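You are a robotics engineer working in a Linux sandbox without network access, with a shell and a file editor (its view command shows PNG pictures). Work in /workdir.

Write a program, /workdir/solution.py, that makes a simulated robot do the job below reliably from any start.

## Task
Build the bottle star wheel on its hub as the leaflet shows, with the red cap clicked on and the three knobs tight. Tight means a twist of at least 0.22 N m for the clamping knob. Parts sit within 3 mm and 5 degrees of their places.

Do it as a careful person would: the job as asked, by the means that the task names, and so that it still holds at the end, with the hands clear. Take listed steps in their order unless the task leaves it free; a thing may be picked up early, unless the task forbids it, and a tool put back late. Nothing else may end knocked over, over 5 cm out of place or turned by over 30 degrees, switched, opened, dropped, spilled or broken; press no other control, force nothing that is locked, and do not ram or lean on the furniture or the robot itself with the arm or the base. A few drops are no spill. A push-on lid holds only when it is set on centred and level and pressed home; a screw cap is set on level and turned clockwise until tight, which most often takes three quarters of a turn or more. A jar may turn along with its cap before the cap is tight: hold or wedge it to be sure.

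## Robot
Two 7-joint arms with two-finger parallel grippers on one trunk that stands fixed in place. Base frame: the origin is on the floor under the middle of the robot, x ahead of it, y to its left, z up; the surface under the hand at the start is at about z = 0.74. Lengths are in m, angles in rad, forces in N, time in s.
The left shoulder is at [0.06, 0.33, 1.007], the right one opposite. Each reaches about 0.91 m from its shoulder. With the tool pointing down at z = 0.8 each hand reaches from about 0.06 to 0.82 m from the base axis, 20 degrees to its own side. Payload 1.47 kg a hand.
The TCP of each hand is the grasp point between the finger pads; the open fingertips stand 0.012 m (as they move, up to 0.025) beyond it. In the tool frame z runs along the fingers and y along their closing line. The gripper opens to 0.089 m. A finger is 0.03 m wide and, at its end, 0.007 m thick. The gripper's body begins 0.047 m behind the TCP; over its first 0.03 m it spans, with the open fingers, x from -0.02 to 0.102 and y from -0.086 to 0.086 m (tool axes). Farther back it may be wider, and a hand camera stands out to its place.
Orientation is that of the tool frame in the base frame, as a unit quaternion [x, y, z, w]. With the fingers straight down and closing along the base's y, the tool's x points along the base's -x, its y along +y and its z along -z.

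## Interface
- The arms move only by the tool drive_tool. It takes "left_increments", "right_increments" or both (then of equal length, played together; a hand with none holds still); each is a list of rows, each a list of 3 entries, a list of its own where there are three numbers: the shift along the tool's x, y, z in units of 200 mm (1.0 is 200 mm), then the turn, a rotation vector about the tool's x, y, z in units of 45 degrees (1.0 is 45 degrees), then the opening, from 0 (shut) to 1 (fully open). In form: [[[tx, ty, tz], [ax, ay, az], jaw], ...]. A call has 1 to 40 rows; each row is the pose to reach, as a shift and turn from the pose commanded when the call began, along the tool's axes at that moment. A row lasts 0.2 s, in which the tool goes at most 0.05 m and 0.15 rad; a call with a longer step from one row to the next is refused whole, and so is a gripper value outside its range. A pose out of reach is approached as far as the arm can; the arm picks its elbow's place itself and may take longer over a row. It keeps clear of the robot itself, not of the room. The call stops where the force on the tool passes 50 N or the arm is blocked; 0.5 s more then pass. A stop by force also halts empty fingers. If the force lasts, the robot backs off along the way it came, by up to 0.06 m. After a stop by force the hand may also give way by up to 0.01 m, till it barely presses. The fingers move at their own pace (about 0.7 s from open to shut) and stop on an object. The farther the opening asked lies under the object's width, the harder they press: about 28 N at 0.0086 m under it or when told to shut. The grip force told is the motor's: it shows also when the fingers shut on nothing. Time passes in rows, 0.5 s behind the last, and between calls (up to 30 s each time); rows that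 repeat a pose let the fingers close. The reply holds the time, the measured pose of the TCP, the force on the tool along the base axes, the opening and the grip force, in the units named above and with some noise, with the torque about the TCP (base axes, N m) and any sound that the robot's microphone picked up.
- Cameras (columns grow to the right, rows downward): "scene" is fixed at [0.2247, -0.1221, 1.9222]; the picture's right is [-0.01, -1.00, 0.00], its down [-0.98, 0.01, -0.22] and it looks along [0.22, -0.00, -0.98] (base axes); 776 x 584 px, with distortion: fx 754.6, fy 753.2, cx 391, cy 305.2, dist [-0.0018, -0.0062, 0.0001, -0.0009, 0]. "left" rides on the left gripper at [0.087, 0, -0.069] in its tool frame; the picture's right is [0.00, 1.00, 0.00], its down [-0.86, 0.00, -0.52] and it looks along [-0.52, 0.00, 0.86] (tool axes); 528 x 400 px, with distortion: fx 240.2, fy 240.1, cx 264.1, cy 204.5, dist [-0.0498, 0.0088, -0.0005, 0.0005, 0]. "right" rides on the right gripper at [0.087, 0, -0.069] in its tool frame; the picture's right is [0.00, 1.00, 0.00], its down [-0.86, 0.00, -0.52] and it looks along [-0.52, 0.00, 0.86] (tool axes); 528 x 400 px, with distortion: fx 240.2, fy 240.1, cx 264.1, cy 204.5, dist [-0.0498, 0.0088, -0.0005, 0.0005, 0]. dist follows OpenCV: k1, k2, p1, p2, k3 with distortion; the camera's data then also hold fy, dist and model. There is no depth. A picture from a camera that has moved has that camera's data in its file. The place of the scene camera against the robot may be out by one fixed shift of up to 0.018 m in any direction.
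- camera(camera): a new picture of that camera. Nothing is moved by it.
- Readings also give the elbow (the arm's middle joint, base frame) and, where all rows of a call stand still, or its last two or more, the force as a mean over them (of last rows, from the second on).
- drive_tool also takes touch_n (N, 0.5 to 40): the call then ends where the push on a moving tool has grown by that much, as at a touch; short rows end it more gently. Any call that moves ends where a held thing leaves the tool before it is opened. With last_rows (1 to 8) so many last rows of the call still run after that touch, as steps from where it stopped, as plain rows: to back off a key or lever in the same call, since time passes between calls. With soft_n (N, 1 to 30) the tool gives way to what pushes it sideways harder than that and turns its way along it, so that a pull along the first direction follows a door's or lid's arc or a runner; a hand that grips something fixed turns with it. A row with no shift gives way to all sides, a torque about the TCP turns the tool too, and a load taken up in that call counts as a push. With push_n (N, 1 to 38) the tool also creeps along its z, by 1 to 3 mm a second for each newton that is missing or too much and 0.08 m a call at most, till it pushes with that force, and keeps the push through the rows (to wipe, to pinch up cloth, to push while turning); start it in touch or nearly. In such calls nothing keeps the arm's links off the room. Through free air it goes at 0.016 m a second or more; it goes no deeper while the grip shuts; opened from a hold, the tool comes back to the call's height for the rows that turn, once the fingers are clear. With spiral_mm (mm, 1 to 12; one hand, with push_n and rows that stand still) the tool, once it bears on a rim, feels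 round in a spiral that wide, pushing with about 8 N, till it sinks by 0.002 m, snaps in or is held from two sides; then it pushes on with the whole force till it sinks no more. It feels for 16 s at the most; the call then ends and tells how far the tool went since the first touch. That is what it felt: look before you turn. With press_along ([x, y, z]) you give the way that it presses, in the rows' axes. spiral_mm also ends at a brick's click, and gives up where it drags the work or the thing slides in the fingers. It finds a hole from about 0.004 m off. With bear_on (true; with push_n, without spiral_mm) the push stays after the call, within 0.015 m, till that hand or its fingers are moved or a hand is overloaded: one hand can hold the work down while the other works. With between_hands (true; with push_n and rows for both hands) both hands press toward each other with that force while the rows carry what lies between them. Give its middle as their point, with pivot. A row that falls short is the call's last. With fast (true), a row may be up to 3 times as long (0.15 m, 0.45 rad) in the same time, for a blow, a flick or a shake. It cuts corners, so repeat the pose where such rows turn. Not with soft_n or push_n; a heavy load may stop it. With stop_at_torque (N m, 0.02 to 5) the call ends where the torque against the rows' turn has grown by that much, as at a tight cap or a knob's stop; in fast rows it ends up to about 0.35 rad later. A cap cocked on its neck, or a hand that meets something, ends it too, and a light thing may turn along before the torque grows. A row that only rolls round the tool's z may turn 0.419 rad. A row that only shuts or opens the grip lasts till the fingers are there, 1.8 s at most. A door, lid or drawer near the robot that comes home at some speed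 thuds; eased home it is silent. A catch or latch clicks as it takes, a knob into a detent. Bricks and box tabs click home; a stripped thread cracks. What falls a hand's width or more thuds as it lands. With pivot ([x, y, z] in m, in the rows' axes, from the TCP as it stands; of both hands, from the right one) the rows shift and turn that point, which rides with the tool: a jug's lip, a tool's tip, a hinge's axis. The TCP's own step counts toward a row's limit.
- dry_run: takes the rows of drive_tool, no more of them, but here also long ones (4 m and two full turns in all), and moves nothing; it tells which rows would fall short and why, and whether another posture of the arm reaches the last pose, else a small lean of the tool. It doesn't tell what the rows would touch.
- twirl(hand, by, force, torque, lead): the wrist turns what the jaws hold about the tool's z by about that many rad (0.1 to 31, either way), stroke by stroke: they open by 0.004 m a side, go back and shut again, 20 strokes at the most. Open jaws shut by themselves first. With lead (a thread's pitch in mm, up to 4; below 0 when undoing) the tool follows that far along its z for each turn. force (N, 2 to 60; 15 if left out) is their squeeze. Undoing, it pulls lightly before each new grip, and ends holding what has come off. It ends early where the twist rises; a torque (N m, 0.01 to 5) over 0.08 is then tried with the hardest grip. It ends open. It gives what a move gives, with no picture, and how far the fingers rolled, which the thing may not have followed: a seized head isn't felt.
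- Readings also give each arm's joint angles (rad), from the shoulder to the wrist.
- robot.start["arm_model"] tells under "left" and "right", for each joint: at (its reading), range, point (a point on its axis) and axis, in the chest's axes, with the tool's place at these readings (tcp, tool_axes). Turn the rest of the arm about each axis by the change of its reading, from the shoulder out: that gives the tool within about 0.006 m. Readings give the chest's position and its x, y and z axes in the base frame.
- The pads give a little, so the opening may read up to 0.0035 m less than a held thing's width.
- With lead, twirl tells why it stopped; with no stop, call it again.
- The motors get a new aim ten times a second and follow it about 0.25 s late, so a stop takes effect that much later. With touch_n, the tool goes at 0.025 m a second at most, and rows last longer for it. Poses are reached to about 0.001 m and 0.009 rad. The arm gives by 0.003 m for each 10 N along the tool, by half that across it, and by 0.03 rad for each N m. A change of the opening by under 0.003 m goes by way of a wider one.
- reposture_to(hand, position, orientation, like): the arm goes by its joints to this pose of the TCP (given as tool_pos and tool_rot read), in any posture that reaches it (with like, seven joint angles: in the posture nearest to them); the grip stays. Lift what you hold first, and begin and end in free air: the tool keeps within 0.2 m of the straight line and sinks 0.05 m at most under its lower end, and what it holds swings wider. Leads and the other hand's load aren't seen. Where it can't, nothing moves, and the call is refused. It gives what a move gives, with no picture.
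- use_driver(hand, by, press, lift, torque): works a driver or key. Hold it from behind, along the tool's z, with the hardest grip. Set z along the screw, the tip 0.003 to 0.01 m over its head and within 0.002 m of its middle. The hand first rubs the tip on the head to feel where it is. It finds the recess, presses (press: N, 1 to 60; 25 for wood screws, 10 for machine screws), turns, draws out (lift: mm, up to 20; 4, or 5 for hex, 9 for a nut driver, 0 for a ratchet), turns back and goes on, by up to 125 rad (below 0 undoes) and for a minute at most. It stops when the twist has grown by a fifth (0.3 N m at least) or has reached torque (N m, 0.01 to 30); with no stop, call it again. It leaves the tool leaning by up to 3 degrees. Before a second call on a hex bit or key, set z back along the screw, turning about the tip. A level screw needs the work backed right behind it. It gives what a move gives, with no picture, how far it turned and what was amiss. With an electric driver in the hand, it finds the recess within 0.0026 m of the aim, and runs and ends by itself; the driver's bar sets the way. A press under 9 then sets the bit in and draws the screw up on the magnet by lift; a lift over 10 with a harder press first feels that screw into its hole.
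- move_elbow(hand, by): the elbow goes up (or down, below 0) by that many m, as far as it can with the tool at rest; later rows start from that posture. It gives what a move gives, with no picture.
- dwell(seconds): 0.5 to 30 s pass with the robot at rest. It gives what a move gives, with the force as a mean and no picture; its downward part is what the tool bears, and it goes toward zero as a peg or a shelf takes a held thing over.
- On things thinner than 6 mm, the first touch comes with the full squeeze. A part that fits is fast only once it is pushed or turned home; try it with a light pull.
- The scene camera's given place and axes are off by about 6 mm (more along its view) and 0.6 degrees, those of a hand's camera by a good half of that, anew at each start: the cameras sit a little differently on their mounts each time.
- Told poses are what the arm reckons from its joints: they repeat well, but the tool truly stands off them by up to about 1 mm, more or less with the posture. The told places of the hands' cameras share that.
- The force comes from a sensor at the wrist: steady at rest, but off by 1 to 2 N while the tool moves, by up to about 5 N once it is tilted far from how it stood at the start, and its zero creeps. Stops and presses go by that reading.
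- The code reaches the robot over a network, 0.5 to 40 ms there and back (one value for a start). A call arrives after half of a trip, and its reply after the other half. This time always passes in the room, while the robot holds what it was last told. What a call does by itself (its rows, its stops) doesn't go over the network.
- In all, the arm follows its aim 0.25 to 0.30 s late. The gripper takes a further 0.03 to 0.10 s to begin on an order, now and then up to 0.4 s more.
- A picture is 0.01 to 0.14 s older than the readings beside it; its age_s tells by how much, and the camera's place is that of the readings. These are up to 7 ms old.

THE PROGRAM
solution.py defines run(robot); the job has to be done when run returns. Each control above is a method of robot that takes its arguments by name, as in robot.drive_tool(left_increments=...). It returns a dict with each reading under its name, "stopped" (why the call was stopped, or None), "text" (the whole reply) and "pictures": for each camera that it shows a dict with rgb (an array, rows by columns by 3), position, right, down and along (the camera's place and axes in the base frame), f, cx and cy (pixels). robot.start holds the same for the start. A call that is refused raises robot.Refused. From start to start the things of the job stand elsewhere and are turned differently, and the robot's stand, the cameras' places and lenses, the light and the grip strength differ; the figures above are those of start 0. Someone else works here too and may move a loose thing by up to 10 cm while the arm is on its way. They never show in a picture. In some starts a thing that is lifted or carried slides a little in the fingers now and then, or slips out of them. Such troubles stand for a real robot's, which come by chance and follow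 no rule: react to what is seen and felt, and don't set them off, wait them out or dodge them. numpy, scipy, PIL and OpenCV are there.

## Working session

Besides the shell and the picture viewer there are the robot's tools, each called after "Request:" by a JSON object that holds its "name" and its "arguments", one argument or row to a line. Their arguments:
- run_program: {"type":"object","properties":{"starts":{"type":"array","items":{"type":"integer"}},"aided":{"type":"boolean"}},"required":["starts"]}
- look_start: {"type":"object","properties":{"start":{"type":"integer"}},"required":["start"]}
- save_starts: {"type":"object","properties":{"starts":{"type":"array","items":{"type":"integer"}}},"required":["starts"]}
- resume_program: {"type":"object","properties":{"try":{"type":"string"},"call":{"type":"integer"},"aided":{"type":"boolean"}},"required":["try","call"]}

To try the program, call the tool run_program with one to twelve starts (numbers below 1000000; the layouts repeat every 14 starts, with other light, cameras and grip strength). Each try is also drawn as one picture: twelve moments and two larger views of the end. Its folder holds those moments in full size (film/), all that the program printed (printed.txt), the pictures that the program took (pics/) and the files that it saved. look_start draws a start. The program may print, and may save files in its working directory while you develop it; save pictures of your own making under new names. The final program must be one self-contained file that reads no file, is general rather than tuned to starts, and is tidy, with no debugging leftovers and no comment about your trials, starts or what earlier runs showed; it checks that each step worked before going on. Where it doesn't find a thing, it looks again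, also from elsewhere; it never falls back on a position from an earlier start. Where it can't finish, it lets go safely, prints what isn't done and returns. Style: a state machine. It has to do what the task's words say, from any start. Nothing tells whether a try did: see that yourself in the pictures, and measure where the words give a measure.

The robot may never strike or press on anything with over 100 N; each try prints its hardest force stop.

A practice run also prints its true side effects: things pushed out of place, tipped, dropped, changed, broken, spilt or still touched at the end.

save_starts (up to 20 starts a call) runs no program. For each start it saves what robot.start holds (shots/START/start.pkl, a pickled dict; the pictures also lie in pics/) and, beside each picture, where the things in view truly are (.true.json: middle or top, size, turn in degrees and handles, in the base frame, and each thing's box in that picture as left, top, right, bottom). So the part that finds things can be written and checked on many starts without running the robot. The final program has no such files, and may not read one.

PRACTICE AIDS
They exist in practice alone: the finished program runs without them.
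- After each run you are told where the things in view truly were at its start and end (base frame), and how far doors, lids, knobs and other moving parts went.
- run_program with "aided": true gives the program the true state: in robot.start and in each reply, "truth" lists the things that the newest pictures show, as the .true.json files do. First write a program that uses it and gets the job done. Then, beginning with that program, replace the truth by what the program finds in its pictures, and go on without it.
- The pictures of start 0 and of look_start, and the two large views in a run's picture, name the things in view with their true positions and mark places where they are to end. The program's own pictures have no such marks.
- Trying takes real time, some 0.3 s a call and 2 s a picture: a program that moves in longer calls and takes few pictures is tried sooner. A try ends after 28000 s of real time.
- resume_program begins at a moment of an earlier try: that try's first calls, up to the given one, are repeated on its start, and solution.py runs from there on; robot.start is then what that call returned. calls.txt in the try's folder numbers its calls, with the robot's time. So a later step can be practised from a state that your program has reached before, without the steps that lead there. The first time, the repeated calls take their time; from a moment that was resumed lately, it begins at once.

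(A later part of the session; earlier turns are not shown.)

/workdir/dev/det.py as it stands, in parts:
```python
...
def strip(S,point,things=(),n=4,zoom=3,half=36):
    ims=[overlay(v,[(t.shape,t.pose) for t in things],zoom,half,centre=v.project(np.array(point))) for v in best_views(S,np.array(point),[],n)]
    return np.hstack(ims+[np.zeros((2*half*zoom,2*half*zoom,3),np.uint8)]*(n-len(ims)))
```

```bash
cd /workdir; cat dev/src/25_finder.py; tail -12 solution.py | cut -c1-200
```

```text
# ---------------------------------------------------------------- the table as a map

TABLE_Z = 0.74
AREA = np.array([(0.12, -0.95), (0.92, 0.80)])
OWN_PAINTS = {HUB: ("bright", "slate"), RAIL: ("wood", "brass"), TRAY: ("wood", "brass"), RISER: ("wood", "brass"),
              PLATE: ("orange",), DISC: ("blue", "slate"), PAD: ("green",), CAP: ("red",),
              WASHER: ("brass", "bright", "wood"), SPACER: ("bright", "dark", "grey", "wood", "orange"),
              KNOB: ("dark", "grey", "bright")}
FIXTURES = (HUB, RAIL, TRAY, RISER)


def cells(points, size):
    """The row and column in a map of the area for each point."""
    last = np.rint((AREA[1] - AREA[0]) / size).astype(int) - 1
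    index = np.clip(np.rint((points[..., :2] - AREA[0]) / size).astype(int), 0, last)
    return index[..., 0], index[..., 1]


def centres(size):
    rows, columns = np.rint((AREA[1] - AREA[0]) / size).astype(int)
    return AREA[0] + size * np.stack(np.mgrid[:rows, :columns], -1)


def round_brush(radius):
    return cv2.getStructuringElement(cv2.MORPH_ELLIPSE, (2 * radius + 1, 2 * radius + 1))


def relief(things):
    """The height of the things over the table, in cells of a millimetre."""
    heights = np.zeros(np.rint((AREA[1] - AREA[0]) / MM).astype(int), np.float32)
    for thing in things:
        points = apply(thing.pose, thing.shape.dense)
        np.maximum.at(heights, cells(points, MM), (points[:, 2] - TABLE_Z).astype(np.float32))
    return heights


def silhouette(thing, view, first=0):
    mask = np.zeros(view.size[::-1], np.uint8)
    if (thing.middle - view.camera[:3, 3]) @ view.camera[:3, 2] > 0.02:
        for prism in thing.shape.prisms[first:]:
            loop = prism.loops[0]
            ends = [view.project(apply(thing.pose, np.c_[loop, np.full(len(loop), z)])).astype(np.int32)
                    for z in (prism.z0, prism.z1)]
            for polygon in ends + list(np.stack([*ends, *np.roll(ends[::-1], 1, 1)], 1)):
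                cv2.fillPoly(mask, [polygon], 1)
    return mask


# ---------------------------------------------------------------- finding things

def attitudes(shape, standing):
    """The ways in which a shape may stand, or else lie, lean or stand on its head."""
    def turns(fold):
        return np.arange(0, 360 / fold, 15) if fold else [0]

    lying = {PAD: [(tilt, roll) for tilt in (65, 90, 115) for roll in (0, 90, 180, 270)],
             KNOB: [(70, 0), (90, 0), (150, 0)], CAP: [(25, 0), (90, 0)], SPACER: [(90, 0)], WASHER: []}[shape]
    if standing:
        ways = [(yaw, 0, 0) for yaw in turns(shape.fold)]
    else:
        ways = [(yaw, tilt, roll) for tilt, roll in lying for yaw in turns(2 if shape is SPACER else 1)]
        ways += [(yaw, 180, 0) for yaw in turns(shape.fold) if shape not in (SPACER, WASHER)]
    return [(upright(0, yaw * DEG) @ about("y", tilt * DEG) @ about("z", roll * DEG))[:3, :3] for yaw, tilt, roll in ways]


def merit(shape, pose, views, others):
    """How well the views bear out a pose: the share of edges found, less any wrong colour."""
    outlines = [Outline(shape, pose, view, others, 2) for view in views]
    right = total = 0
    points = apply(pose, shape.skin[::max(1, len(shape.skin) // 150)])
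    points += 0.1 * (points.mean(0) - points)
    for view in views:
        pixels = view.project(points)
        seen = view.sees(pixels) & ~hidden_by(others, points, view.camera[:3, 3])
        paints = view.sample(view.paints, pixels[seen], cv2.INTER_NEAREST)
        right += np.isin(paints, [PAINTS.index(name) for name in OWN_PAINTS[shape]]).sum()
        total += seen.sum()
    return agreement([o for o in outlines if len(o.points)], pose) * min(1, 0.25 + right / max(total, 1))


def best_views(views, point, others, count):
    """The views that show the point largest and unhidden."""
    def rank(view):
        pixel = view.project(point[None])
        ring = pixel + 12 * circle(1, sides=4)
        shown = view.sees(np.vstack([pixel, ring])).mean() - 0.5 * hidden_by(others, point[None], view.camera[:3, 3])[0]
        return shown / np.linalg.norm(view.camera[:3, 3] - point)

    ranks = np.array([rank(view) for view in views])
    return [views[k] for k in np.argsort(-ranks)[:count] if ranks[k] > 0]


def search(shape, spot, floors, views, ways, span):
    """Tries each attitude at all places round the spot; gives the poses, the best first."""
    steps = np.arange(-span, span + 1, 2) * MM
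    shifts = np.stack(np.meshgrid(steps, steps, np.array(floors) - floors[0]), -1).reshape(-1, 3)
    own = [view.painted(*OWN_PAINTS[shape]) * 1.0 - view.painted("grey") for view in views]
    found = []
    for axes in ways:
        pose = shape.resting(axes, spot, floors[0])
        middle = apply(pose, shape.middle)
        inside = apply(pose, shape.skin[::max(1, len(shape.skin) // 40)])
        scores, weight = np.zeros(len(shifts)), 10
        for view, paint in zip(views, own):
            outline = Outline(shape, pose, view)
            stride = max(1, len(outline.pixels) // 80)
            moved = view.project(middle + shifts) - view.project(middle)

            def near(pixels):
                index = np.clip(np.rint(pixels + moved[:, None]).astype(int), 0, view.size - 1)
                return index[..., 1], index[..., 0]

            if len(outline.pixels):
                way = np.rint(np.arctan2(*outline.normals[::stride].T[::-1]) * 8 / np.pi).astype(int) % 8
                score = view.guides[(way, *near(outline.pixels[::stride]))].mean(1, dtype=np.float32)
                if shape.colour:
                    score += 0.4 * paint[near(view.project(inside))].mean(1)
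                scores += len(outline.pixels) * score
                weight += len(outline.pixels)
        found.append((scores.max() / weight, shifted(pose, shifts[scores.argmax()])))
    return [pose for _, pose in sorted(found, key=lambda entry: -entry[0])]


def levelled(shape, pose):
    """The nearest pose in which the shape stands square, either way up."""
    swing = np.cross(pose[:3, 2], np.sign(pose[2, 2]) * UP)
    axes = turned(unit(swing) * np.arcsin(min(1, np.linalg.norm(swing)))) @ pose[:3, :3]
    return frame(apply(pose, shape.middle) - axes @ shape.middle, axes)


def refine(shape, pose, views, others, reaches=(4, 2)):
    """Fits a pose, square to the table unless a lean fits clearly better; gives it and its merit."""
    prior = doubt(5, 0.02, 10, 1 if shape is HUB else 0.1) if shape in FIXTURES else doubt(5, 10)
    pose = fit(shape, pose, views, others, prior, reaches)[0]
    found = [(pose, merit(shape, pose, views, others))]
    if shape not in FIXTURES and abs(pose[2, 2]) > np.cos(min(12 * DEG, 2.5 * MM / shape.reach)):
        pose = fit(shape, levelled(shape, pose), views, others, doubt(3, 0.05, 5), (2,))[0]
        found.append((pose, merit(shape, pose, views, others) + 0.02))
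    return max(found, key=lambda entry: entry[1])


def possible(shape, pose, others):
    """Whether a thing can be there: not inside the table or another thing."""
    skin = apply(pose, shape.skin)
    if skin[:, 2].min() < TABLE_Z - 7 * MM:
        return False
    inner = apply(pose, shape.middle) + 0.8 * (skin - apply(pose, shape.middle))
    for other in others:
        if np.linalg.norm(other.middle - apply(pose, shape.middle)) < other.shape.reach + shape.reach:
            if np.mean(other.shape.distance(apply(inverse(other.pose), inner)) < 0) > 0.2:
                return False
    return True


class Finder:
    """Looks for things in a set of views, leaving aside what the known things explain."""

    CELL = 3 * MM

    def __init__(self, views, known):
        self.views, self.known = views, []
        self.grid = centres(self.CELL)
        self.layers, self.unsure = {}, []
        self.covered = [np.zeros(view.size[::-1], bool) for view in views]
        self.plain = [np.zeros(view.size[::-1], bool) for view in views]
        for thing in known:
            self.explain(thing)

    def explain(self, thing):
        self.known.append(thing)
        for view, covered, plain in zip(self.views, self.covered, self.plain):
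            mask = cv2.dilate(silhouette(thing, view), round_brush(3)) > 0
            own = view.painted(*OWN_PAINTS[thing.shape]) | (thing.shape.radius < 0.03)
            if thing.shape is HUB:
                own = view.painted("slate") | (cv2.dilate(silhouette(thing, view, 1), round_brush(2)) > 0)
            covered |= mask & own
            plain |= mask & (cv2.dilate(own.astype(np.uint8), round_brush(3)) > 0)

    def from_above(self, images, level):
        """The mean of what the views show at each cell, at this height over the table."""
        if level not in self.layers:
            points = np.dstack([self.grid, np.full(self.grid.shape[:2], TABLE_Z + level * MM)])
            maps = [view.project(points).astype(np.float32) for view in self.views]
            seen = sum(cv2.remap(view.clear, m, None, cv2.INTER_NEAREST) for view, m in zip(self.views, maps))
            self.layers[level] = [cv2.convertMaps(m, None, cv2.CV_16SC2, nninterpolation=True)[0] for m in maps], seen
        maps, seen = self.layers[level]
        total = sum(cv2.remap((image * view.clear).astype(np.float32), m, None, cv2.INTER_NEAREST)
                    for image, view, m in zip(images, self.views, maps))
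        return total / (seen + 0.5)

    def coloured(self, shape):
        return [view.painted(*OWN_PAINTS[shape]) & ~covered for view, covered in zip(self.views, self.covered)]

    def large(self, shape):
        """The best match for a large thing, as its pose and its merit."""
        level = {PLATE: 28, RISER: 17}.get(shape, 8)
        paint = self.from_above(self.coloured(shape), level)
        bare = self.from_above([view.painted("grey") for view in self.views], level)
        reach = int(shape.radius / self.CELL) + 8
        offsets = self.CELL * np.stack(np.mgrid[-reach:reach + 1, -reach:reach + 1], -1)
        fold = {HUB: 4, RAIL: 2}.get(shape, shape.fold)
        yaws = np.arange(0, 2 * np.pi / fold, min(10 * DEG, 0.008 / shape.radius)) if fold else [0]
        scores = []
        for yaw in yaws:
            gap = shape.prisms[0].flat_distance(spun(offsets, -yaw))
            inside, band = ((mask / mask.sum()).astype(np.float32) for mask in (gap < 0, (gap > 0) & (gap < 0.018)))
            scores.append(cv2.filter2D(paint - bare, -1, inside) - cv2.filter2D(paint - 0.5 * bare, -1, band))
        scores, found = np.array(scores), [(None, 0)]
        for _ in range(3):
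            way, *cell = np.unravel_index(scores.argmax(), scores.shape)
            spot = self.grid[tuple(cell)]
            views = best_views(self.views, np.r_[spot, TABLE_Z + level * MM], [], 9 if shape is RAIL else 4)
            turns = np.arange(fold) * 2 * np.pi / fold if shape.fold == 1 else [0]
            found += [refine(shape, upright((*spot, TABLE_Z + floor), yaws[way] + turn), views, self.known, (12, 8, 4, 2))
                      for floor in ((0, 18 * MM) if shape is PLATE else (0,)) for turn in turns]
            found = [entry for entry in found if entry[1] == 0 or possible(shape, entry[0], self.known)]
            if max(entry[1] for entry in found) > 0.45:
                break
            scores[:, np.linalg.norm(self.grid - spot, axis=2) < shape.radius] = -9
        return max(found, key=lambda entry: entry[1])

    def unexplained(self):
        """Where the views show small edges or colours that no known thing accounts for."""
        images = []
        for view, covered, plain in zip(self.views, self.covered, self.plain):
            strange = ~view.painted("grey", "unseen") & ~plain
            wide = cv2.morphologyEx(strange.astype(np.uint8), cv2.MORPH_CLOSE, round_brush(3))
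            wide = cv2.dilate(cv2.morphologyEx(wide, cv2.MORPH_OPEN, round_brush(24)), round_brush(5))
            marks = (view.steps.max(0) > 0.5) & ~plain | view.painted("bright", "brass") & ~covered
            images.append(cv2.dilate((marks & (wide == 0)).astype(np.uint8), round_brush(2)))
        return images

    def evidence(self, shapes):
        """Where the views agree that one of these small things is on the table."""
        images = self.coloured(shapes[0]) if shapes[0] in (PAD, CAP) else self.unexplained()
        bars = [cv2.line(np.zeros((33, 33), np.uint8), end, (32 - end[0], 32 - end[1]), 1)
                for end in np.rint(16 + circle(16, sides=24)[:12]).astype(int).tolist()]
        layers = [cv2.GaussianBlur(self.from_above(images, level), (0, 0), 2.2) for level in (10, 22, 36)]
        return np.max([layer - 0.8 * np.max([cv2.morphologyEx(layer, cv2.MORPH_OPEN, bar) for bar in bars], 0)
                       for layer in layers], 0)

    def ground(self, hub):
        """Masks of the cells: the open table top, and the leaflet that stands behind the hub."""
        bare = self.from_above([view.painted("grey") | plain for view, plain in zip(self.views, self.plain)], 0)
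        other = self.from_above([~view.painted("grey") & ~plain for view, plain in zip(self.views, self.plain)], 0)
        edges = self.from_above([cv2.dilate(np.uint8((view.steps.max(0) > 0.3) & ~plain), round_brush(3))
                                 for view, plain in zip(self.views, self.plain)], 0)
        patches = ndimage.label(cv2.morphologyEx(np.uint8(bare > other + 1.5 * edges), cv2.MORPH_OPEN, round_brush(4)))[0]
        patches = patches == np.bincount(patches[patches > 0]).argmax()
        top = np.zeros(bare.shape, np.uint8)
        cv2.fillConvexPoly(top, cv2.convexHull(cv2.findNonZero(np.uint8(patches))), 1)
        behind = (self.grid[..., 0] > hub[0] + 0.12) & (np.abs(self.grid[..., 1] - hub[1]) < 0.45)
        wall = cv2.morphologyEx(np.uint8((other > 3 * bare) & behind), cv2.MORPH_CLOSE, round_brush(2))
        wall = cv2.morphologyEx(wall, cv2.MORPH_OPEN, np.ones((13, 13)))
        return top > cv2.dilate(wall, np.ones((15, 15))), wall > 0

    def small(self, shapes, spot):
        """The best match near the spot among these shapes: the shape, its pose and its merit."""
        near = [thing for thing in self.known if thing.shape.radius > 0.03
                and np.linalg.norm(thing.middle[:2] - spot) < thing.shape.reach + 0.02]
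        heights = relief(near)[cells(spot + np.vstack([circle(r * MM, sides=8) for r in (4, 8, 13)]), MM)]
        floors = TABLE_Z + np.unique(np.round(np.percentile(heights, [0, 40, 85]) / (4 * MM))) * 4 * MM
        on_peg = any(np.linalg.norm(peg - spot) < 0.012 for peg in self.pegs())
        views = best_views(self.views, np.r_[spot, floors[-1] + 0.02], self.known, 5)
        found = [(None, None, 0)]
        for standing in (True, False) if views else ():
            for shape in shapes:
                resting = [TABLE_Z + 18 * MM] if shape is WASHER and on_peg else floors
                poses = search(shape, spot, resting, views, attitudes(shape, standing), 18 if shape is PAD else 12)
                for pose in poses[:{PAD: 4 if standing else 12, KNOB: 2 if standing else 5}.get(shape, 2)]:
                    pose, score = refine(shape, pose, views, self.known)
                    if apply(pose, shape.skin)[:, 2].min() < resting[-1] + 6 * MM and possible(shape, pose, self.known):
                        found.append((shape, pose, score))
            if shapes[0].colour and max(entry[2] for entry in found) > 0.66:
                break
        return max(found, key=lambda entry: entry[2])

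    def pegs(self):
        return [apply(thing.pose, np.r_[peg, 0] * MM)[:2] for thing in self.known if thing.shape is RAIL for peg in PEGS]

    def gather(self, missing, where):
        """Finds as many of the missing small shapes as it can, on the cells of this mask."""
        missing, things = list(missing), []

        def take(shapes, spot, least):
            shape, pose, score = self.small(shapes, spot)
            if score > least:
                things.append(Thing(shape, pose, True, score))
                missing.remove(shape)
                self.explain(things[-1])
            return score > least

        for kinds in ((PAD,), (CAP,), (WASHER,), (SPACER, KNOB, WASHER)):
            if kinds == (WASHER,):
                for peg in sorted(self.pegs(), key=lambda peg: np.linalg.norm(peg - np.mean(self.pegs(), 0))):
                    if WASHER in missing and where[cells(peg, self.CELL)]:
                        take(kinds, peg, 0.4)
                continue
            allowed, evidence, misses = where.copy(), None, 0
            while misses < 10 and any(shape in missing for shape in kinds):
                evidence = self.evidence(kinds) if evidence is None else evidence
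                if (evidence * allowed).max() < 0.1:
                    break
                spot = self.grid.reshape(-1, 2)[(evidence * allowed).argmax()]
                allowed[np.linalg.norm(self.grid - spot, axis=2) < 0.016] = False
                if take([shape for shape in kinds if shape in missing], spot, 0.33):
                    evidence = None
                else:
                    misses += 1
                    self.unsure.append(spot)
        return things
        return b
DEV = _Dev()
STOP_AFTER = 99; MOST_TROUBLES = 4; MOST_SURVEYS = 3
BLOB = None

def run(robot):
    b = DEV.restore(robot, BLOB) if BLOB else Builder(robot)
    try: b.run(b.choose if BLOB else b.survey)
    except Exception:
        DEV.note("CRASH", _tb.format_exc()); print("CRASH", _tb.format_exc()[-600:])
    print("fitted", len(b.bench.fitted), "troubles", b.troubles, "real %.0f cpu %.0f" % (_time.time() - DEV.t0, _time.process_time()))
```

Request:
{"name": "run_program", "arguments": {
  "starts": [16,18,19,20,15]
}}

```text
start 16: the program ran to its end; ended at 1266 s after 576 calls; force stops 0; side effects: none; picture: runs/017_start16/film.png
truly, at the start (base frame, m): star plate middle [0.575, 0.22, 0.764], turned -82.0 degrees; star plate middle [0.577, -0.253, 0.762], turned 175.0 degrees; pocket pad middle [0.519, 0.428, 0.775], turned -29.0 degrees; pocket pad middle [0.394, 0.126, 0.775], turned -5.0 degrees; pocket pad middle [0.521, 0.042, 0.775], turned 18.0 degrees; pocket pad middle [0.465, 0.286, 0.751], turned 52.0 degrees; pocket pad middle [0.421, 0.457, 0.775], turned 107.0 degrees; pocket pad middle [0.415, 0.082, 0.775], turned -113.0 degrees; spacer middle [0.385, 0.203, 0.755], turned 87.0 degrees; brass washer middle [0.33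, 0.033, 0.759], turned -90.0 degrees; spacer middle [0.295, 0.156, 0.755], turned -125.0 degrees; brass washer middle [0.33, -0.02, 0.759], turned -90.0 degrees; spacer middle [0.415, -0.265, 0.755], turned 146.0 degrees; brass washer middle [0.33, -0.073, 0.759], turned -90.0 degrees; clamp disc middle [0.517, -0.57, 0.75], turned -28.0 degrees; clamping knob middle [0.406, -0.05, 0.76], turned -68.0 degrees
truly, at the end (base frame, m): star plate middle [0.53, -0.049, 0.823], turned -90.0 degrees; star plate middle [0.53, -0.05, 0.781], turned -150.0 degrees; pocket pad middle [0.469, -0.084, 0.81], turned -151.0 degrees; pocket pad middle [0.469, -0.015, 0.81], turned 151.0 degrees; pocket pad middle [0.529, 0.021, 0.81], turned 91.0 degrees; pocket pad middle [0.59, -0.085, 0.81], turned -31.0 degrees; pocket pad middle [0.529, -0.119, 0.81], turned -91.0 degrees; pocket pad middle [0.591, -0.015, 0.81], turned 29.0 degrees; brass washer middle [0.509, -0.086, 0.836], turned -119.0 degrees; brass washer middle [0.509, -0.013, 0.836], turned -87.0 degrees; brass washer middle [0.572, -0.05, 0.836], turned -27.0 degrees; clamp disc middle [0.53, -0.049, 0.839], turned -30.0 degrees; clamping knob middle [0.509, -0.013, 0.86], turned -60.0 degrees; clamping knob middle [0.572, -0.05, 0.859], turned -71.0 degrees; clamping knob middle [0.509, -0.086, 0.859], turned -41.0 degrees; shaft cap middle [0.53, -0.05, 0.858], turned 116.0 degrees
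The star wheel is built.
fitted 19 troubles 0 real 1693 cpu 73

start 18: the program ran to its end; ended at 1248 s after 574 calls; force stops 0; side effects: none; picture: runs/017_start18/film.png
truly, at the start (base frame, m): star plate middle [0.575, 0.12, 0.764], turned -82.0 degrees; star plate middle [0.554, -0.357, 0.762], turned 156.0 degrees; pocket pad middle [0.539, 0.294, 0.775], turned -9.0 degrees; pocket pad middle [0.276, 0.056, 0.775], turned -72.0 degrees; pocket pad middle [0.295, 0.195, 0.775], turned -23.0 degrees; pocket pad middle [0.473, 0.351, 0.775], turned 63.0 degrees; pocket pad middle [0.443, -0.033, 0.775], turned -78.0 degrees; pocket pad middle [0.391, -0.154, 0.775], turned -161.0 degrees; spacer middle [0.545, -0.034, 0.755], turned -157.0 degrees; brass washer middle [0.33, -0.067, 0.759], turned -90.0 degrees; spacer middle [0.351, 0.083, 0.763], turned -115.0 degrees; brass washer middle [0.33, -0.12, 0.759], turned -90.0 degrees; spacer middle [0.402, 0.073, 0.755], turned -63.0 degrees; brass washer middle [0.33, -0.173, 0.759], turned -90.0 degrees; clamp disc middle [0.378, -0.633, 0.75], turned -176.0 degrees; clamping knob middle [0.433, -0.09, 0.76], turned 153.0 degrees
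truly, at the end (base frame, m): star plate middle [0.53, -0.15, 0.823], turned -90.0 degrees; star plate middle [0.53, -0.15, 0.781], turned 150.0 degrees; pocket pad middle [0.53, -0.22, 0.81], turned -89.0 degrees; pocket pad middle [0.469, -0.115, 0.81], turned 151.0 degrees; pocket pad middle [0.469, -0.184, 0.81], turned -150.0 degrees; pocket pad middle [0.59, -0.185, 0.81], turned -29.0 degrees; pocket pad middle [0.53, -0.08, 0.81], turned 90.0 degrees; pocket pad middle [0.591, -0.115, 0.81], turned 30.0 degrees; brass washer middle [0.509, -0.187, 0.836], turned -34.0 degrees; brass washer middle [0.509, -0.113, 0.836], turned -84.0 degrees; brass washer middle [0.572, -0.15, 0.836], turned -83.0 degrees; clamp disc middle [0.53, -0.15, 0.839], turned -150.0 degrees; clamping knob middle [0.509, -0.114, 0.859], turned -11.0 degrees; clamping knob middle [0.572, -0.15, 0.859], turned 39.0 degrees; clamping knob middle [0.509, -0.186, 0.86], turned 109.0 degrees; shaft cap middle [0.53, -0.15, 0.858], turned 57.0 degrees
The star wheel is built.
fitted 19 troubles 0 real 1608 cpu 69

start 19: the program ran to its end; ended at 1141 s after 568 calls; force stops 0; side effects: none; picture: runs/017_start19/film.png
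truly, at the start (base frame, m): star plate middle [0.625, 0.27, 0.764], turned -82.0 degrees; star plate middle [0.659, -0.353, 0.759], turned -92.0 degrees; pocket pad middle [0.438, 0.549, 0.775], turned -11.0 degrees; pocket pad middle [0.43, 0.245, 0.775], turned 135.0 degrees; pocket pad middle [0.447, -0.016, 0.775], turned -165.0 degrees; pocket pad middle [0.435, 0.192, 0.775], turned 8.0 degrees; pocket pad middle [0.576, 0.47, 0.775], turned -144.0 degrees; pocket pad middle [0.579, 0.417, 0.775], turned 58.0 degrees; spacer middle [0.437, 0.095, 0.755], turned -74.0 degrees; brass washer middle [0.38, 0.083, 0.759], turned -90.0 degrees; spacer middle [0.501, 0.431, 0.755], turned 166.0 degrees; brass washer middle [0.38, 0.03, 0.759], turned -90.0 degrees; spacer middle [0.483, 0.098, 0.755], turned 118.0 degrees; brass washer middle [0.38, -0.023, 0.759], turned -90.0 degrees; clamp disc middle [0.417, -0.393, 0.75], turned -18.0 degrees; clamping knob middle [0.335, -0.061, 0.76], turned -13.0 degrees
truly, at the end (base frame, m): star plate middle [0.58, 0.0, 0.781], turned -90.0 degrees; star plate middle [0.58, 0.0, 0.823], turned -30.0 degrees; pocket pad middle [0.519, 0.035, 0.81], turned 151.0 degrees; pocket pad middle [0.64, 0.035, 0.81], turned 30.0 degrees; pocket pad middle [0.579, 0.07, 0.81], turned 90.0 degrees; pocket pad middle [0.58, -0.07, 0.81], turned -90.0 degrees; pocket pad middle [0.519, -0.035, 0.81], turned -150.0 degrees; spacer middle [0.559, 0.036, 0.802], turned -75.0 degrees; brass washer middle [0.559, -0.037, 0.836], turned -85.0 degrees; brass washer middle [0.559, 0.036, 0.836], turned -89.0 degrees; brass washer middle [0.622, 0.0, 0.836], turned -125.0 degrees; clamp disc middle [0.58, 0.0, 0.839], turned -30.0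 degrees; clamping knob middle [0.559, 0.036, 0.859], turned 169.0 degrees; clamping knob middle [0.482, 0.146, 0.756], turned -48.0 degrees; clamping knob middle [0.622, 0.0, 0.86], turned 99.0 degrees; shaft cap middle [0.58, 0.0, 0.858], turned 53.0 degrees
Setback: the knob did not stay where it was set down.
Setback: the fingers met something on the way down to the knob.
Setback: the fingers met something on the way down to the knob.
Setback: the fingers met something on the way down to the knob.
Not done.
fitted 18 troubles 4 real 1413 cpu 73

start 20: the program ran to its end; ended at 1405 s after 668 calls; force stops 0; side effects: none; picture: runs/017_start20/film.png
truly, at the start (base frame, m): star plate middle [0.582, -0.01, 0.759], turned 163.0 degrees; star plate middle [0.556, -0.514, 0.761], turned -38.0 degrees; pocket pad middle [0.496, 0.156, 0.775], turned -7.0 degrees; pocket pad middle [0.587, 0.227, 0.775], turned -35.0 degrees; pocket pad middle [0.331, 0.186, 0.775], turned 143.0 degrees; pocket pad middle [0.584, 0.285, 0.775], turned -102.0 degrees; pocket pad middle [0.582, 0.163, 0.775], turned 169.0 degrees; pocket pad middle [0.471, 0.301, 0.775], turned -178.0 degrees; spacer middle [0.412, 0.201, 0.759], turned -116.0 degrees; brass washer middle [0.38, -0.117, 0.759], turned -90.0 degrees; spacer middle [0.434, -0.297, 0.749], turned 90.0 degrees; brass washer middle [0.38, -0.17, 0.759], turned -90.0 degrees; spacer middle [0.461, -0.288, 0.755], turned 18.0 degrees; brass washer middle [0.38, -0.223, 0.759], turned -90.0 degrees; clamp disc middle [0.435, -0.61, 0.75], turned -85.0 degrees; clamping knob middle [0.336, -0.345, 0.76], turned -102.0 degrees
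truly, at the end (base frame, m): star plate middle [0.58, -0.199, 0.781], turned 150.0 degrees; star plate middle [0.581, -0.2, 0.823], turned -30.0 degrees; pocket pad middle [0.58, -0.13, 0.81], turned 91.0 degrees; pocket pad middle [0.52, -0.235, 0.81], turned -149.0 degrees; pocket pad middle [0.52, -0.164, 0.81], turned 149.0 degrees; pocket pad middle [0.581, -0.27, 0.81], turned -89.0 degrees; pocket pad middle [0.641, -0.164, 0.81], turned 32.0 degrees; pocket pad middle [0.641, -0.234, 0.81], turned -29.0 degrees; brass washer middle [0.559, -0.237, 0.836], turned -99.0 degrees; brass washer middle [0.559, -0.163, 0.836], turned -79.0 degrees; brass washer middle [0.622, -0.2, 0.836], turned -96.0 degrees; clamp disc middle [0.58, -0.2, 0.839], turned -90.0 degrees; clamping knob middle [0.559, -0.236, 0.859], turned -30.0 degrees; clamping knob middle [0.559, -0.163, 0.859], turned -20.0 degrees; clamping knob middle [0.622, -0.2, 0.858], turned 29.0 degrees; shaft cap middle [0.58, -0.2, 0.858], turned -93.0 degrees
The star wheel is built.
fitted 19 troubles 0 real 1813 cpu 68

start 15: the program ran to its end; ended at 1352 s after 616 calls; force stops 0; side effects: none; picture: runs/017_start15/film.png
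truly, at the start (base frame, m): star plate middle [0.575, 0.02, 0.764], turned -82.0 degrees; star plate middle [0.542, -0.529, 0.764], turned -46.0 degrees; pocket pad middle [0.498, 0.167, 0.775], turned -73.0 degrees; pocket pad middle [0.289, 0.141, 0.775], turned -51.0 degrees; pocket pad middle [0.506, 0.237, 0.775], turned 55.0 degrees; pocket pad middle [0.427, 0.241, 0.775], turned 1.0 degrees; pocket pad middle [0.382, 0.011, 0.75], turned 3.0 degrees; pocket pad middle [0.372, 0.329, 0.775], turned -5.0 degrees; spacer middle [0.419, -0.097, 0.755], turned 15.0 degrees; brass washer middle [0.33, -0.167, 0.759], turned -90.0 degrees; spacer middle [0.383, 0.091, 0.759], turned -2.0 degrees; brass washer middle [0.33, -0.22, 0.759], turned -90.0 degrees; spacer middle [0.544, -0.141, 0.755], turned 161.0 degrees; brass washer middle [0.33, -0.273, 0.759], turned -90.0 degrees; clamp disc middle [0.474, -0.637, 0.75], turned -120.0 degrees; clamping knob middle [0.408, -0.182, 0.76], turned -34.0 degrees
truly, at the end (base frame, m): star plate middle [0.53, -0.25, 0.781], turned -90.0 degrees; star plate middle [0.53, -0.25, 0.823], turned -30.0 degrees; pocket pad middle [0.59, -0.216, 0.81], turned 30.0 degrees; pocket pad middle [0.529, -0.18, 0.81], turned 90.0 degrees; pocket pad middle [0.53, -0.32, 0.81], turned -90.0 degrees; pocket pad middle [0.469, -0.215, 0.81], turned 151.0 degrees; pocket pad middle [0.469, -0.285, 0.81], turned -151.0 degrees; pocket pad middle [0.59, -0.285, 0.81], turned -30.0 degrees; brass washer middle [0.509, -0.286, 0.836], turned -98.0 degrees; brass washer middle [0.509, -0.213, 0.836], turned -95.0 degrees; brass washer middle [0.572, -0.25, 0.836], turned -86.0 degrees; clamp disc middle [0.53, -0.25, 0.839],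 turned -90.0 degrees; clamping knob middle [0.572, -0.25, 0.859], turned 27.0 degrees; clamping knob middle [0.509, -0.213, 0.859], turned -21.0 degrees; clamping knob middle [0.509, -0.286, 0.859], turned -81.0 degrees; shaft cap middle [0.53, -0.25, 0.858], turned -172.0 degrees
The star wheel is built.
fitted 19 troubles 0 real 1738 cpu 86
```

```bash
cd /workdir
ls runs/017_start16; cat runs/017_start16/printed.txt | tail; awk '/PLAN.*red cap/{f=1} f' runs/017_start16/log.txt | cut -c1-420
```

```text
calls.txt
film
film.png
log.txt
pics
printed.txt
solution.py
state_0109.pkl
state_0126.pkl
state_0145.pkl
state_0167.pkl
state_0190.pkl
state_0208.pkl
state_0229.pkl
state_0254.pkl
state_0273.pkl
state_0297.pkl
state_0315.pkl
state_0333.pkl
state_0356.pkl
state_0375.pkl
state_0397.pkl
state_0416.pkl
state_0439.pkl
state_0461.pkl
state_0483.pkl
state_0505.pkl
state_0528.pkl
state_0550.pkl
state_0573.pkl
views.txt
The star wheel is built.
fitted 19 troubles 0 real 1693 cpu 73
416 700 PLAN right red cap [ 403.1 -346.1 739.9 1. 0. ] -> [529.2 -49.3 850. 0.1 0. ] seat w 29.6 droop 0 tool [ 403.1 -346.1 769.6 105. 180. ]
416 700 == approach
420 705   seen [ 0.19 -0.8 -0.41 -14.07 -0.96 30.16] 0.769
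420 705 == grip
423 710   gripped [ 402.64 -347. 769.63] F [-0.5 1. -0.3] Tq [-0.14 -0.09 0. ] op 29.5 27.8 None
423 710 == lift
425 711   hold [ 0.23 -0.19 0.1 -0.02 6.49 -0.17] [0.7 0.6 0.6 0.6 0.29 0.37 0.42]
425 711 == align
426 715 == insert
427 715   hold [-0.09 -0.04 -0.02 -0.67 -6.8 -0.13] [0.63 0.56 0.55 0.54 0.37 0.52 0.43]
427 715   wheel [ 0.85 0.14 -0.33 -2.8 6.12 0.25] 0.72
433 721   inserted [530.74 -49.7 880.43] F [-0.5 0.4 1. ] Tq [-0.13 -0.06 0.01] op 29.5 27.7 None
433 721   short [ 0. -0.27 0.52 -4.87 -3.52 -1.1 ]
433 721 == press_cap
434 723     TEXT drive_tool ['heard: snap'] ['heard']
434 723    pushed [530.14 -48.9 873.83] F [-13. -5.7 24.7] Tq [-0.31 0.25 -0.04] op 29.5 27.8 None
435 724 == release
438 728 == check
439 728   wheel [ 0.61 0.03 -0.25 -4.18 6.88 0.55] 0.741
439 728   CHECK red cap [-0.33 0.01 -0.04 0.8 -3.71 32.64] 0.798
439 728 == choose
439 728 PLAN right washer [329.2 -73.3 758.4 4.6 0. ] -> [571.2 -49.3 839.5 60.1 0. ] seat w 21.6 droop 0 tool [329.2 -73.3 780.9 120. 180. ]
439 728 == approach
443 733   seen [ 0.57 -0.44 -0.86 -9.98 1.83 -72.58] 0.639
443 733 == grip
446 738   gripped [329.54 -73.5 780.43] F [-0.3 0.9 0. ] Tq [-0.16 -0.05 0. ] op 20.5 27.9 None
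446 738 == lift
448 740   hold [ -0.32 -0.09 -0.24 0.11 -16.91 1.37] [0.85]
448 740 == align
449 743 == insert
450 743   hold [-0.02 0.02 -0.04 0.19 -2.19 0.09] [0.49 0.36 0.34 0.34 0.16 0.18 0.18]
450 743   wheel [ 0.94 0.22 -0.1 -1.24 -0.02 -0.55] 0.754
456 750   inserted [572.44 -49.1 862.13] F [-0.4 1. -0.3] Tq [-0.17 -0.06 -0.01] op 20.5 28.0 None
456 750   short [ 0.29 -0.16 0.15 0.21 0.99 -0.33]
457 750   hold [-0.08 -0.02 -0.09 0.43 -2.67 -0.01] [0.55 0.43 0.43 0.44 0.13 0.18 0.19]
457 750 == release
460 753 == check
461 753   wheel [ 0.96 0.25 -0.11 -2.17 0.32 -0.7 ] 0.747
461 753   CHECK washer [ -0.35 -0.42 -0.88 1.96 -6.76 -111.2 ] 0.56
461 753 == choose
461 753 PLAN right washer [329.1 -20.3 758.3 2.7 0. ] -> [508.2 -13. 839.5 0.1 0. ] seat w 21.6 droop 0 tool [329.1 -20.3 780.8 120. 180. ]
461 753 == approach
465 759   seen [ 0.62 -0.32 -0.75 -23.67 -6.24 -82.74] 0.632
465 759 == grip
468 764   gripped [329.84 -20.1 779.43] F [-0.3 0.7 -0.1] Tq [-0.13 -0.05 -0.01] op 20.5 27.7 None
468 764 == lift
470 766   hold [-0.16 -0.1 -0.1 -4.03 -4.04 0.3 ] [0.84]
470 766 == align
471 769 == insert
472 769   hold [-0.03 0.01 -0.02 -0.2 -3.84 -0.04] [0.7 0.55 0.32 0.57 0.41 0.21 0.15]
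472 769   wheel [ 0.73 0.41 -0.32 -8.93 1.67 2.13] 0.797
478 775   inserted [509.44 -12.6 861.13] F [-0.6 -1.8 0.4] Tq [-0.17 -0.04 0. ] op 20.5 28.3 None
478 775   short [ 0.33 -0.28 0.49 -1.51 1.27 6.8 ]
479 775   hold [-0.06 -0.05 -0.07 -0.41 -8.19 0.16] [0.62 0.53 0.52 0.54 0.31 0.29 0.2 ]
479 775 == release
482 778 == check
483 778   wheel [ 0.36 0.3 -0.23 -7.33 3.31 1.03] 0.701
483 778   CHECK washer [ 0.12 -0.13 0.93 -10.9 -6.71 11.72] 0.729
483 778 == choose
483 778 PLAN right washer [329.1 32.9 758.4 0.6 0. ] -> [508.3 -85.7 839.5 -29.9 0. ] seat w 21.6 droop 0 tool [329.1 32.9 780.9 90. 180. ]
483 778 == approach
487 783   seen [ 0.12 -0.08 -0.44 -40.24 -6.29 -19.78] 0.635
487 783 == grip
490 788   gripped [329.44 33.7 780.63] F [-0.3 0.8 0. ] Tq [-0.15 -0.05 -0.01] op 22.0 27.9 None
490 788 == lift
492 790   hold [ -0.13 -0.2 0.04 -2.73 -21.62 -1.39] [0.76]
492 790 == align
493 793 == insert
494 793   hold [ 0.01 0.08 0.06 -0.6 -4.76 0.09] [0.51 0.42 0.42 0.33 0.2 0.16 0.27]
494 793   wheel [ 0.2 0.17 -0.14 -3.18 4.89 1.29] 0.728
500 799   inserted [508.64 -86. 862.13] F [-0.1 1. -0.4] Tq [-0.16 -0.01 0. ] op 22.0 27.8 None
500 799   short [ 0.04 -0.03 -0.24 0.36 4.16 -1.99]
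501 799   hold [-0.07 0. -0.08 0.14 -0.52 0.01] [0.52 0.45 0.44 0.46 0.12 0.22 0.18]
501 799 == release
504 803 == check
505 803   wheel [ 0.44 0.28 -0.37 -2.53 3.82 0.66] 0.751
505 803   CHECK washer [ -0.11 0.13 -0.06 4.47 2.15 -61.89] 0.62
505 803 == choose
505 803 PLAN right knob [ 408.6 -141.6 740.3 28.1 0. ] -> [571.2 -49.3 837.6 0.1 0. ] seat w 30 droop 0 tool [ 408.6 -141.6 796. 28.1 180. ]
505 803 == approach
509 807   seen [ 0.03 -0.01 -0.43 -5.16 -10.7 6.08] 0.547
509 807 == grip
512 812   gripped [ 408.34 -141.2 795.53] F [-0.1 0.7 -0.4] Tq [-0.11 0. -0.01] op 31.5 27.6 None
512 812 == lift
514 813   hold [ 0.11 -0.5 0.32 8.51 -6.84 0.68] [0.74]
514 813 == align
515 816 == insert
516 816   hold [ 0.39 -0.01 -0.05 -0.06 10.46 1.16] [0.61 0.53 0.48 0.48 0.31 0.41 0.27]
516 816   wheel [ 0.45 0.42 0.05 0.42 0.9 -2.89] 0.681
522 823   inserted [571.74 -49.2 900.13] F [-0.3 0.5 0.3] Tq [-0.15 -0.07 -0.01] op 31.5 27.4 stopped in row 6 (right hand): the force on the tool changed by as much as was asked; the 
522 823   short [-0. -0.19 6.59 2.04 -6.53 -0.17]
522 823 == screw_knob
523 886     TEXT twirl ['fingers rolled: 17.977', 'strokes: 7'] ['fingers rolled', 'strokes']
523 886   twirled [572.64 -49.3 894.93] F [-0.2 1. -0.1] Tq [-0.16 -0.03 -0.01] op 47.5 0.1 None
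523 886   short [ 1.4 -0.02 1.4 -14.71 -9.05 -2277.23] None
524 949     TEXT twirl ['fingers rolled: 15.708', 'strokes: 6'] ['fingers rolled', 'strokes']
524 949   twirled [571.04 -50. 891.63] F [-0.4 0.9 -0.2] Tq [-0.15 -0.06 0. ] op 47.5 0.2 None
524 949   short [ -0.2 -0.72 -1.9 -22.33 -4.05 -2286.12] None
524 949 == release
527 952 == check
528 952   wheel [ 1.15 -0.3 -0.43 3.5 5.98 0.16] 0.774
528 952   CHECK knob [ -0.21 0.02 -0.17 -2.87 7.02 860.67] 0.678
528 952 == choose
528 952 PLAN right knob [ 425.4 -211.9 739.8 53.8 2.2] -> [508.2 -13. 837.6 60.1 0. ] seat w 30 droop 0 tool [ 423.4 -212.4 795.5 -126.2 177.8]
528 952 == approach
532 957   seen [ -0.27 -1.26 0.36 -21.07 44.24 -43.11] 0.514
532 957 == grip
535 961   gripped [ 425.94 -212.7 795.63] F [-0.3 1. 0.1] Tq [-0.16 -0.04 0. ] op 31.5 27.4 None
535 961 == lift
537 963   hold [-0.33 0.28 -0.19 -9.47 -9.93 11.24] [0.67 0.6 0.39 0.6 0.58 0.31 0.5 ]
537 963 == align
538 966 == insert
539 966   hold [ 0.47 0.08 0.13 -1.55 11.2 -2.16] [0.73]
539 966   wheel [ 0.5 0.11 -0.49 1.33 -1.53 2.55] 0.674
544 972   inserted [508.84 -13.1 899.93] F [0. 0.7 0.4] Tq [-0.17 -0.02 -0.02] op 31.5 27.6 stopped in row 6 (right hand): the force on the tool changed by as much as was asked; the 
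544 972   short [ 0.49 -0.37 7.43 1.11 -0.98 -1.27]
544 972 == screw_knob
545 1034     TEXT twirl ['fingers rolled: 15.882', 'strokes: 6'] ['fingers rolled', 'strokes']
545 1034   twirled [509.64 -12.4 896.03] F [-0.5 0.7 -0.3] Tq [-0.12 -0.07 -0.01] op 47.5 0.0 None
545 1034   short [ 1.61 0.3 3.06 3.36 -2.95 -182.18] None
546 1095     TEXT twirl ['fingers rolled: 15.533', 'strokes: 6'] ['fingers rolled', 'strokes']
546 1095   twirled [509.44 -12.4 891.93] F [-0.7 0.4 -0.2] Tq [-0.08 -0.1 -0.01] op 47.5 0.0 None
546 1095   short [ 1.41 0.3 -1.04 -1.24 -0.09 -10.41] None
546 1095 == release
549 1099 == check
550 1099   wheel [ 0.67 0.16 -0.34 -1.8 0.04 -0.35] 0.705
550 1099   CHECK knob [ 0.41 -0.22 0.25 -5.66 7.24 -3.34] 0.709
550 1099 == choose
550 1099 PLAN right knob [ 302.6 -423.5 740.5 16.5 0. ] -> [508.3 -85.7 837.6 0.1 0. ] seat w 30 droop 0 tool [ 302.6 -423.5 796.2 136.5 180. ]
550 1099 == approach
554 1109   seen [ 0.36 -2.02 0.12 0.54 2.46 -4.02] 0.545
554 1109 == grip
557 1113   gripped [ 303.04 -425.4 796.23] F [-0.7 0.4 -0.2] Tq [-0.09 -0.09 -0.01] op 31.5 27.7 None
557 1113 == lift
559 1115   hold [ 0.64 -0.3 0.29 8.32 8.88 2.44] [0.75]
559 1115 == align
560 1119 == insert
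561 1119   hold [ 0.48 -0.01 0.48 0.56 2.41 0.11] [0.66 0.61 0.33 0.54 0.61 0.34 0.28]
561 1119   wheel [ 0.47 -0.49 -0.35 -4.54 -1.75 -1.21] 0.704
567 1125   inserted [509.34 -86.3 901.53] F [-0.7 0.2 0.6] Tq [-0.05 -0.03 -0.01] op 31.5 27.9 stopped in row 6 (right hand): the force on the tool changed by as much as was asked; the 
567 1125   short [ 0.77 -0.07 7.78 -3.56 -0.26 -2.69]
567 1125 == screw_knob
568 1192     TEXT twirl ['fingers rolled: 20.595', 'strokes: 7'] ['fingers rolled', 'strokes']
568 1192   twirled [509.14 -86.1 900.03] F [-0.7 0.6 -0.1] Tq [-0.1 -0.12 -0.01] op 47.5 0.1 None
568 1192   short [ 0.88 -0.04 6.06 -25.72 21.86 1378.7 ] None
569 1254     TEXT twirl ['fingers rolled: 15.708', 'strokes: 6'] ['fingers rolled', 'strokes']
569 1254   twirled [509.24 -85.7 898.83] F [-1. 0. -0.6] Tq [-0.02 -0.16 0. ] op 47.5 0.0 None
569 1254   short [ 0.98 0.36 4.86 -23.75 20.78 1370.51] None
569 1254 == release
572 1257 == check
573 1257   wheel [ 1.07 -1.12 0.09 0.14 -3.66 -6.85] 0.694
573 1257   CHECK knob [ 0.18 -0.01 0.69 -2.8 8.1 335.18] 0.69
573 1257 == choose
573 1257 == finish
573 1257 reposture right [ 1.54 0.36 -1.15 1.93 0.36 1.09 3.06] [-0.8 -0.49 -0. 2.18 -0. 1.45 -1.59]
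```

View /workdir/runs/017_start16/film.png

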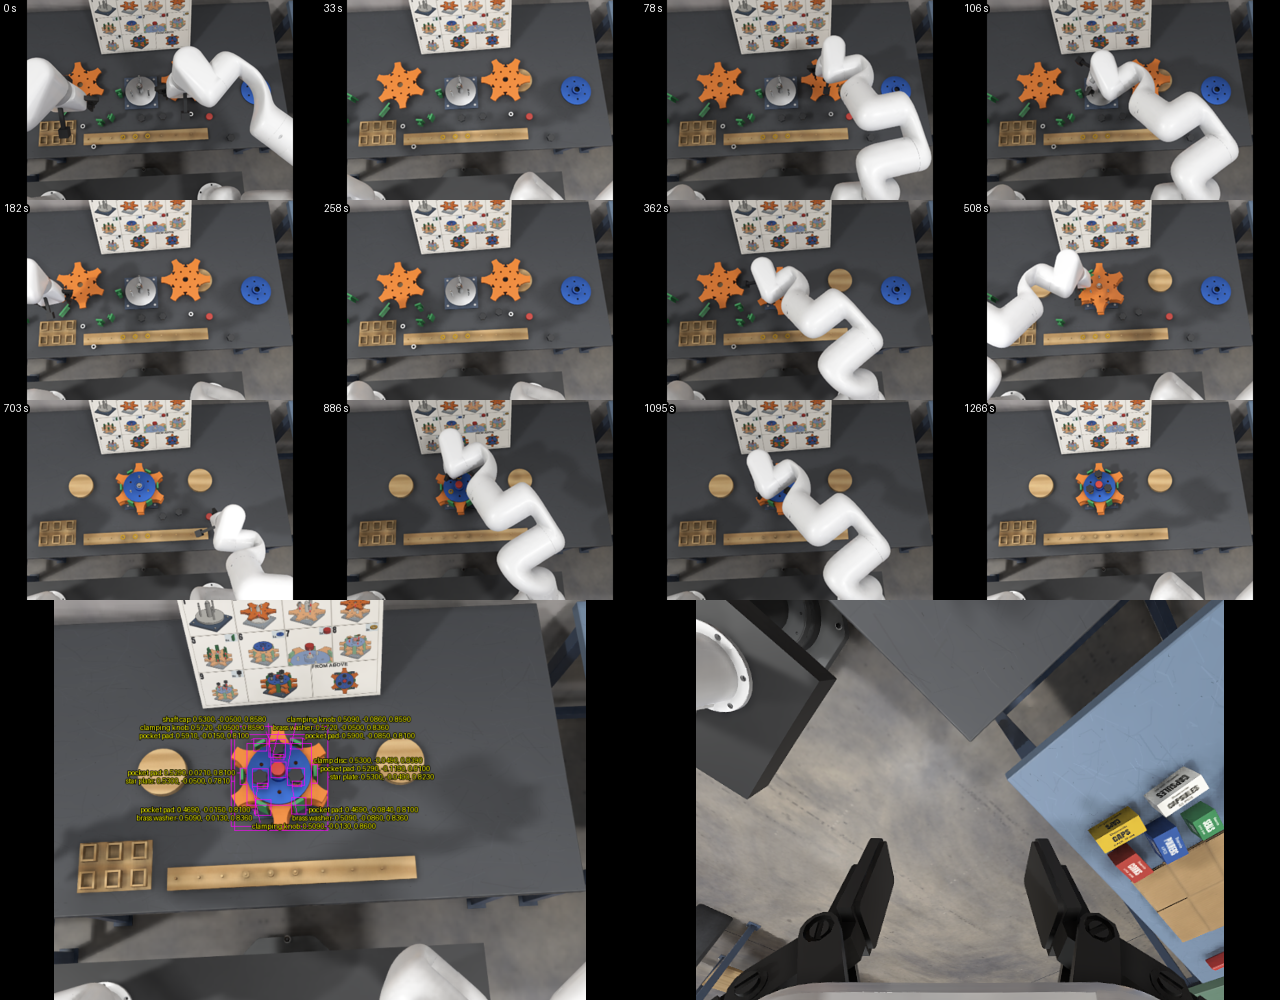

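```bash
cd /workdir; cp solution.py dev/sol_017.py; cat > solution.py <<'E'
import numpy as np
from scipy.spatial.transform import Rotation
def show(tag, r):
    print(tag, r['clock'], r['right_tool_pos'], r['right_contact_force'], r['right_wrist_torque'], r['right_opening'], r['right_grasp_force'], r['right_joint angles'][6], r['stopped'])
    print('   ', [l for l in r['text'].split('\n') if l.strip() and not l.startswith(('left_', 'right_', 'clock', 'chest'))])
def run(robot):
    show('start', robot.start)
    print(robot.start.get('arm_model', {}).get('right', {}).get('range'))
    for k in range(6):
        r = robot.twirl(hand='right', by=31, force=20, torque=0.35, lead=1.25)
        show('twirl', r)
        if r['stopped'] or r['fingers rolled'] < 8: break
    z = [0, 0, 0]
    r = robot.drive_tool(right_increments=[[z, z, 0]]); show('grip', r)
    r = robot.dwell(seconds=1); show('dwell', r)
    for k in range(6):
        r = robot.drive_tool(right_increments=[[z, [0, 0, a / 45], 0] for a in (1, 2, 3, 4, 4, 4)], stop_at_torque=0.3); show('turn', r)
        if abs(r['right_wrist_torque'][2]) > 0.3: break
E
cat runs/017_start16/calls.txt | sed -n 520,526p | cut -c1-200
```

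```text
520 820.3 s drive_tool
521 821.2 s drive_tool
522 822.9 s drive_tool
523 886.4 s twirl
524 948.8 s twirl
525 949.7 s drive_tool
526 951.0 s drive_tool
```

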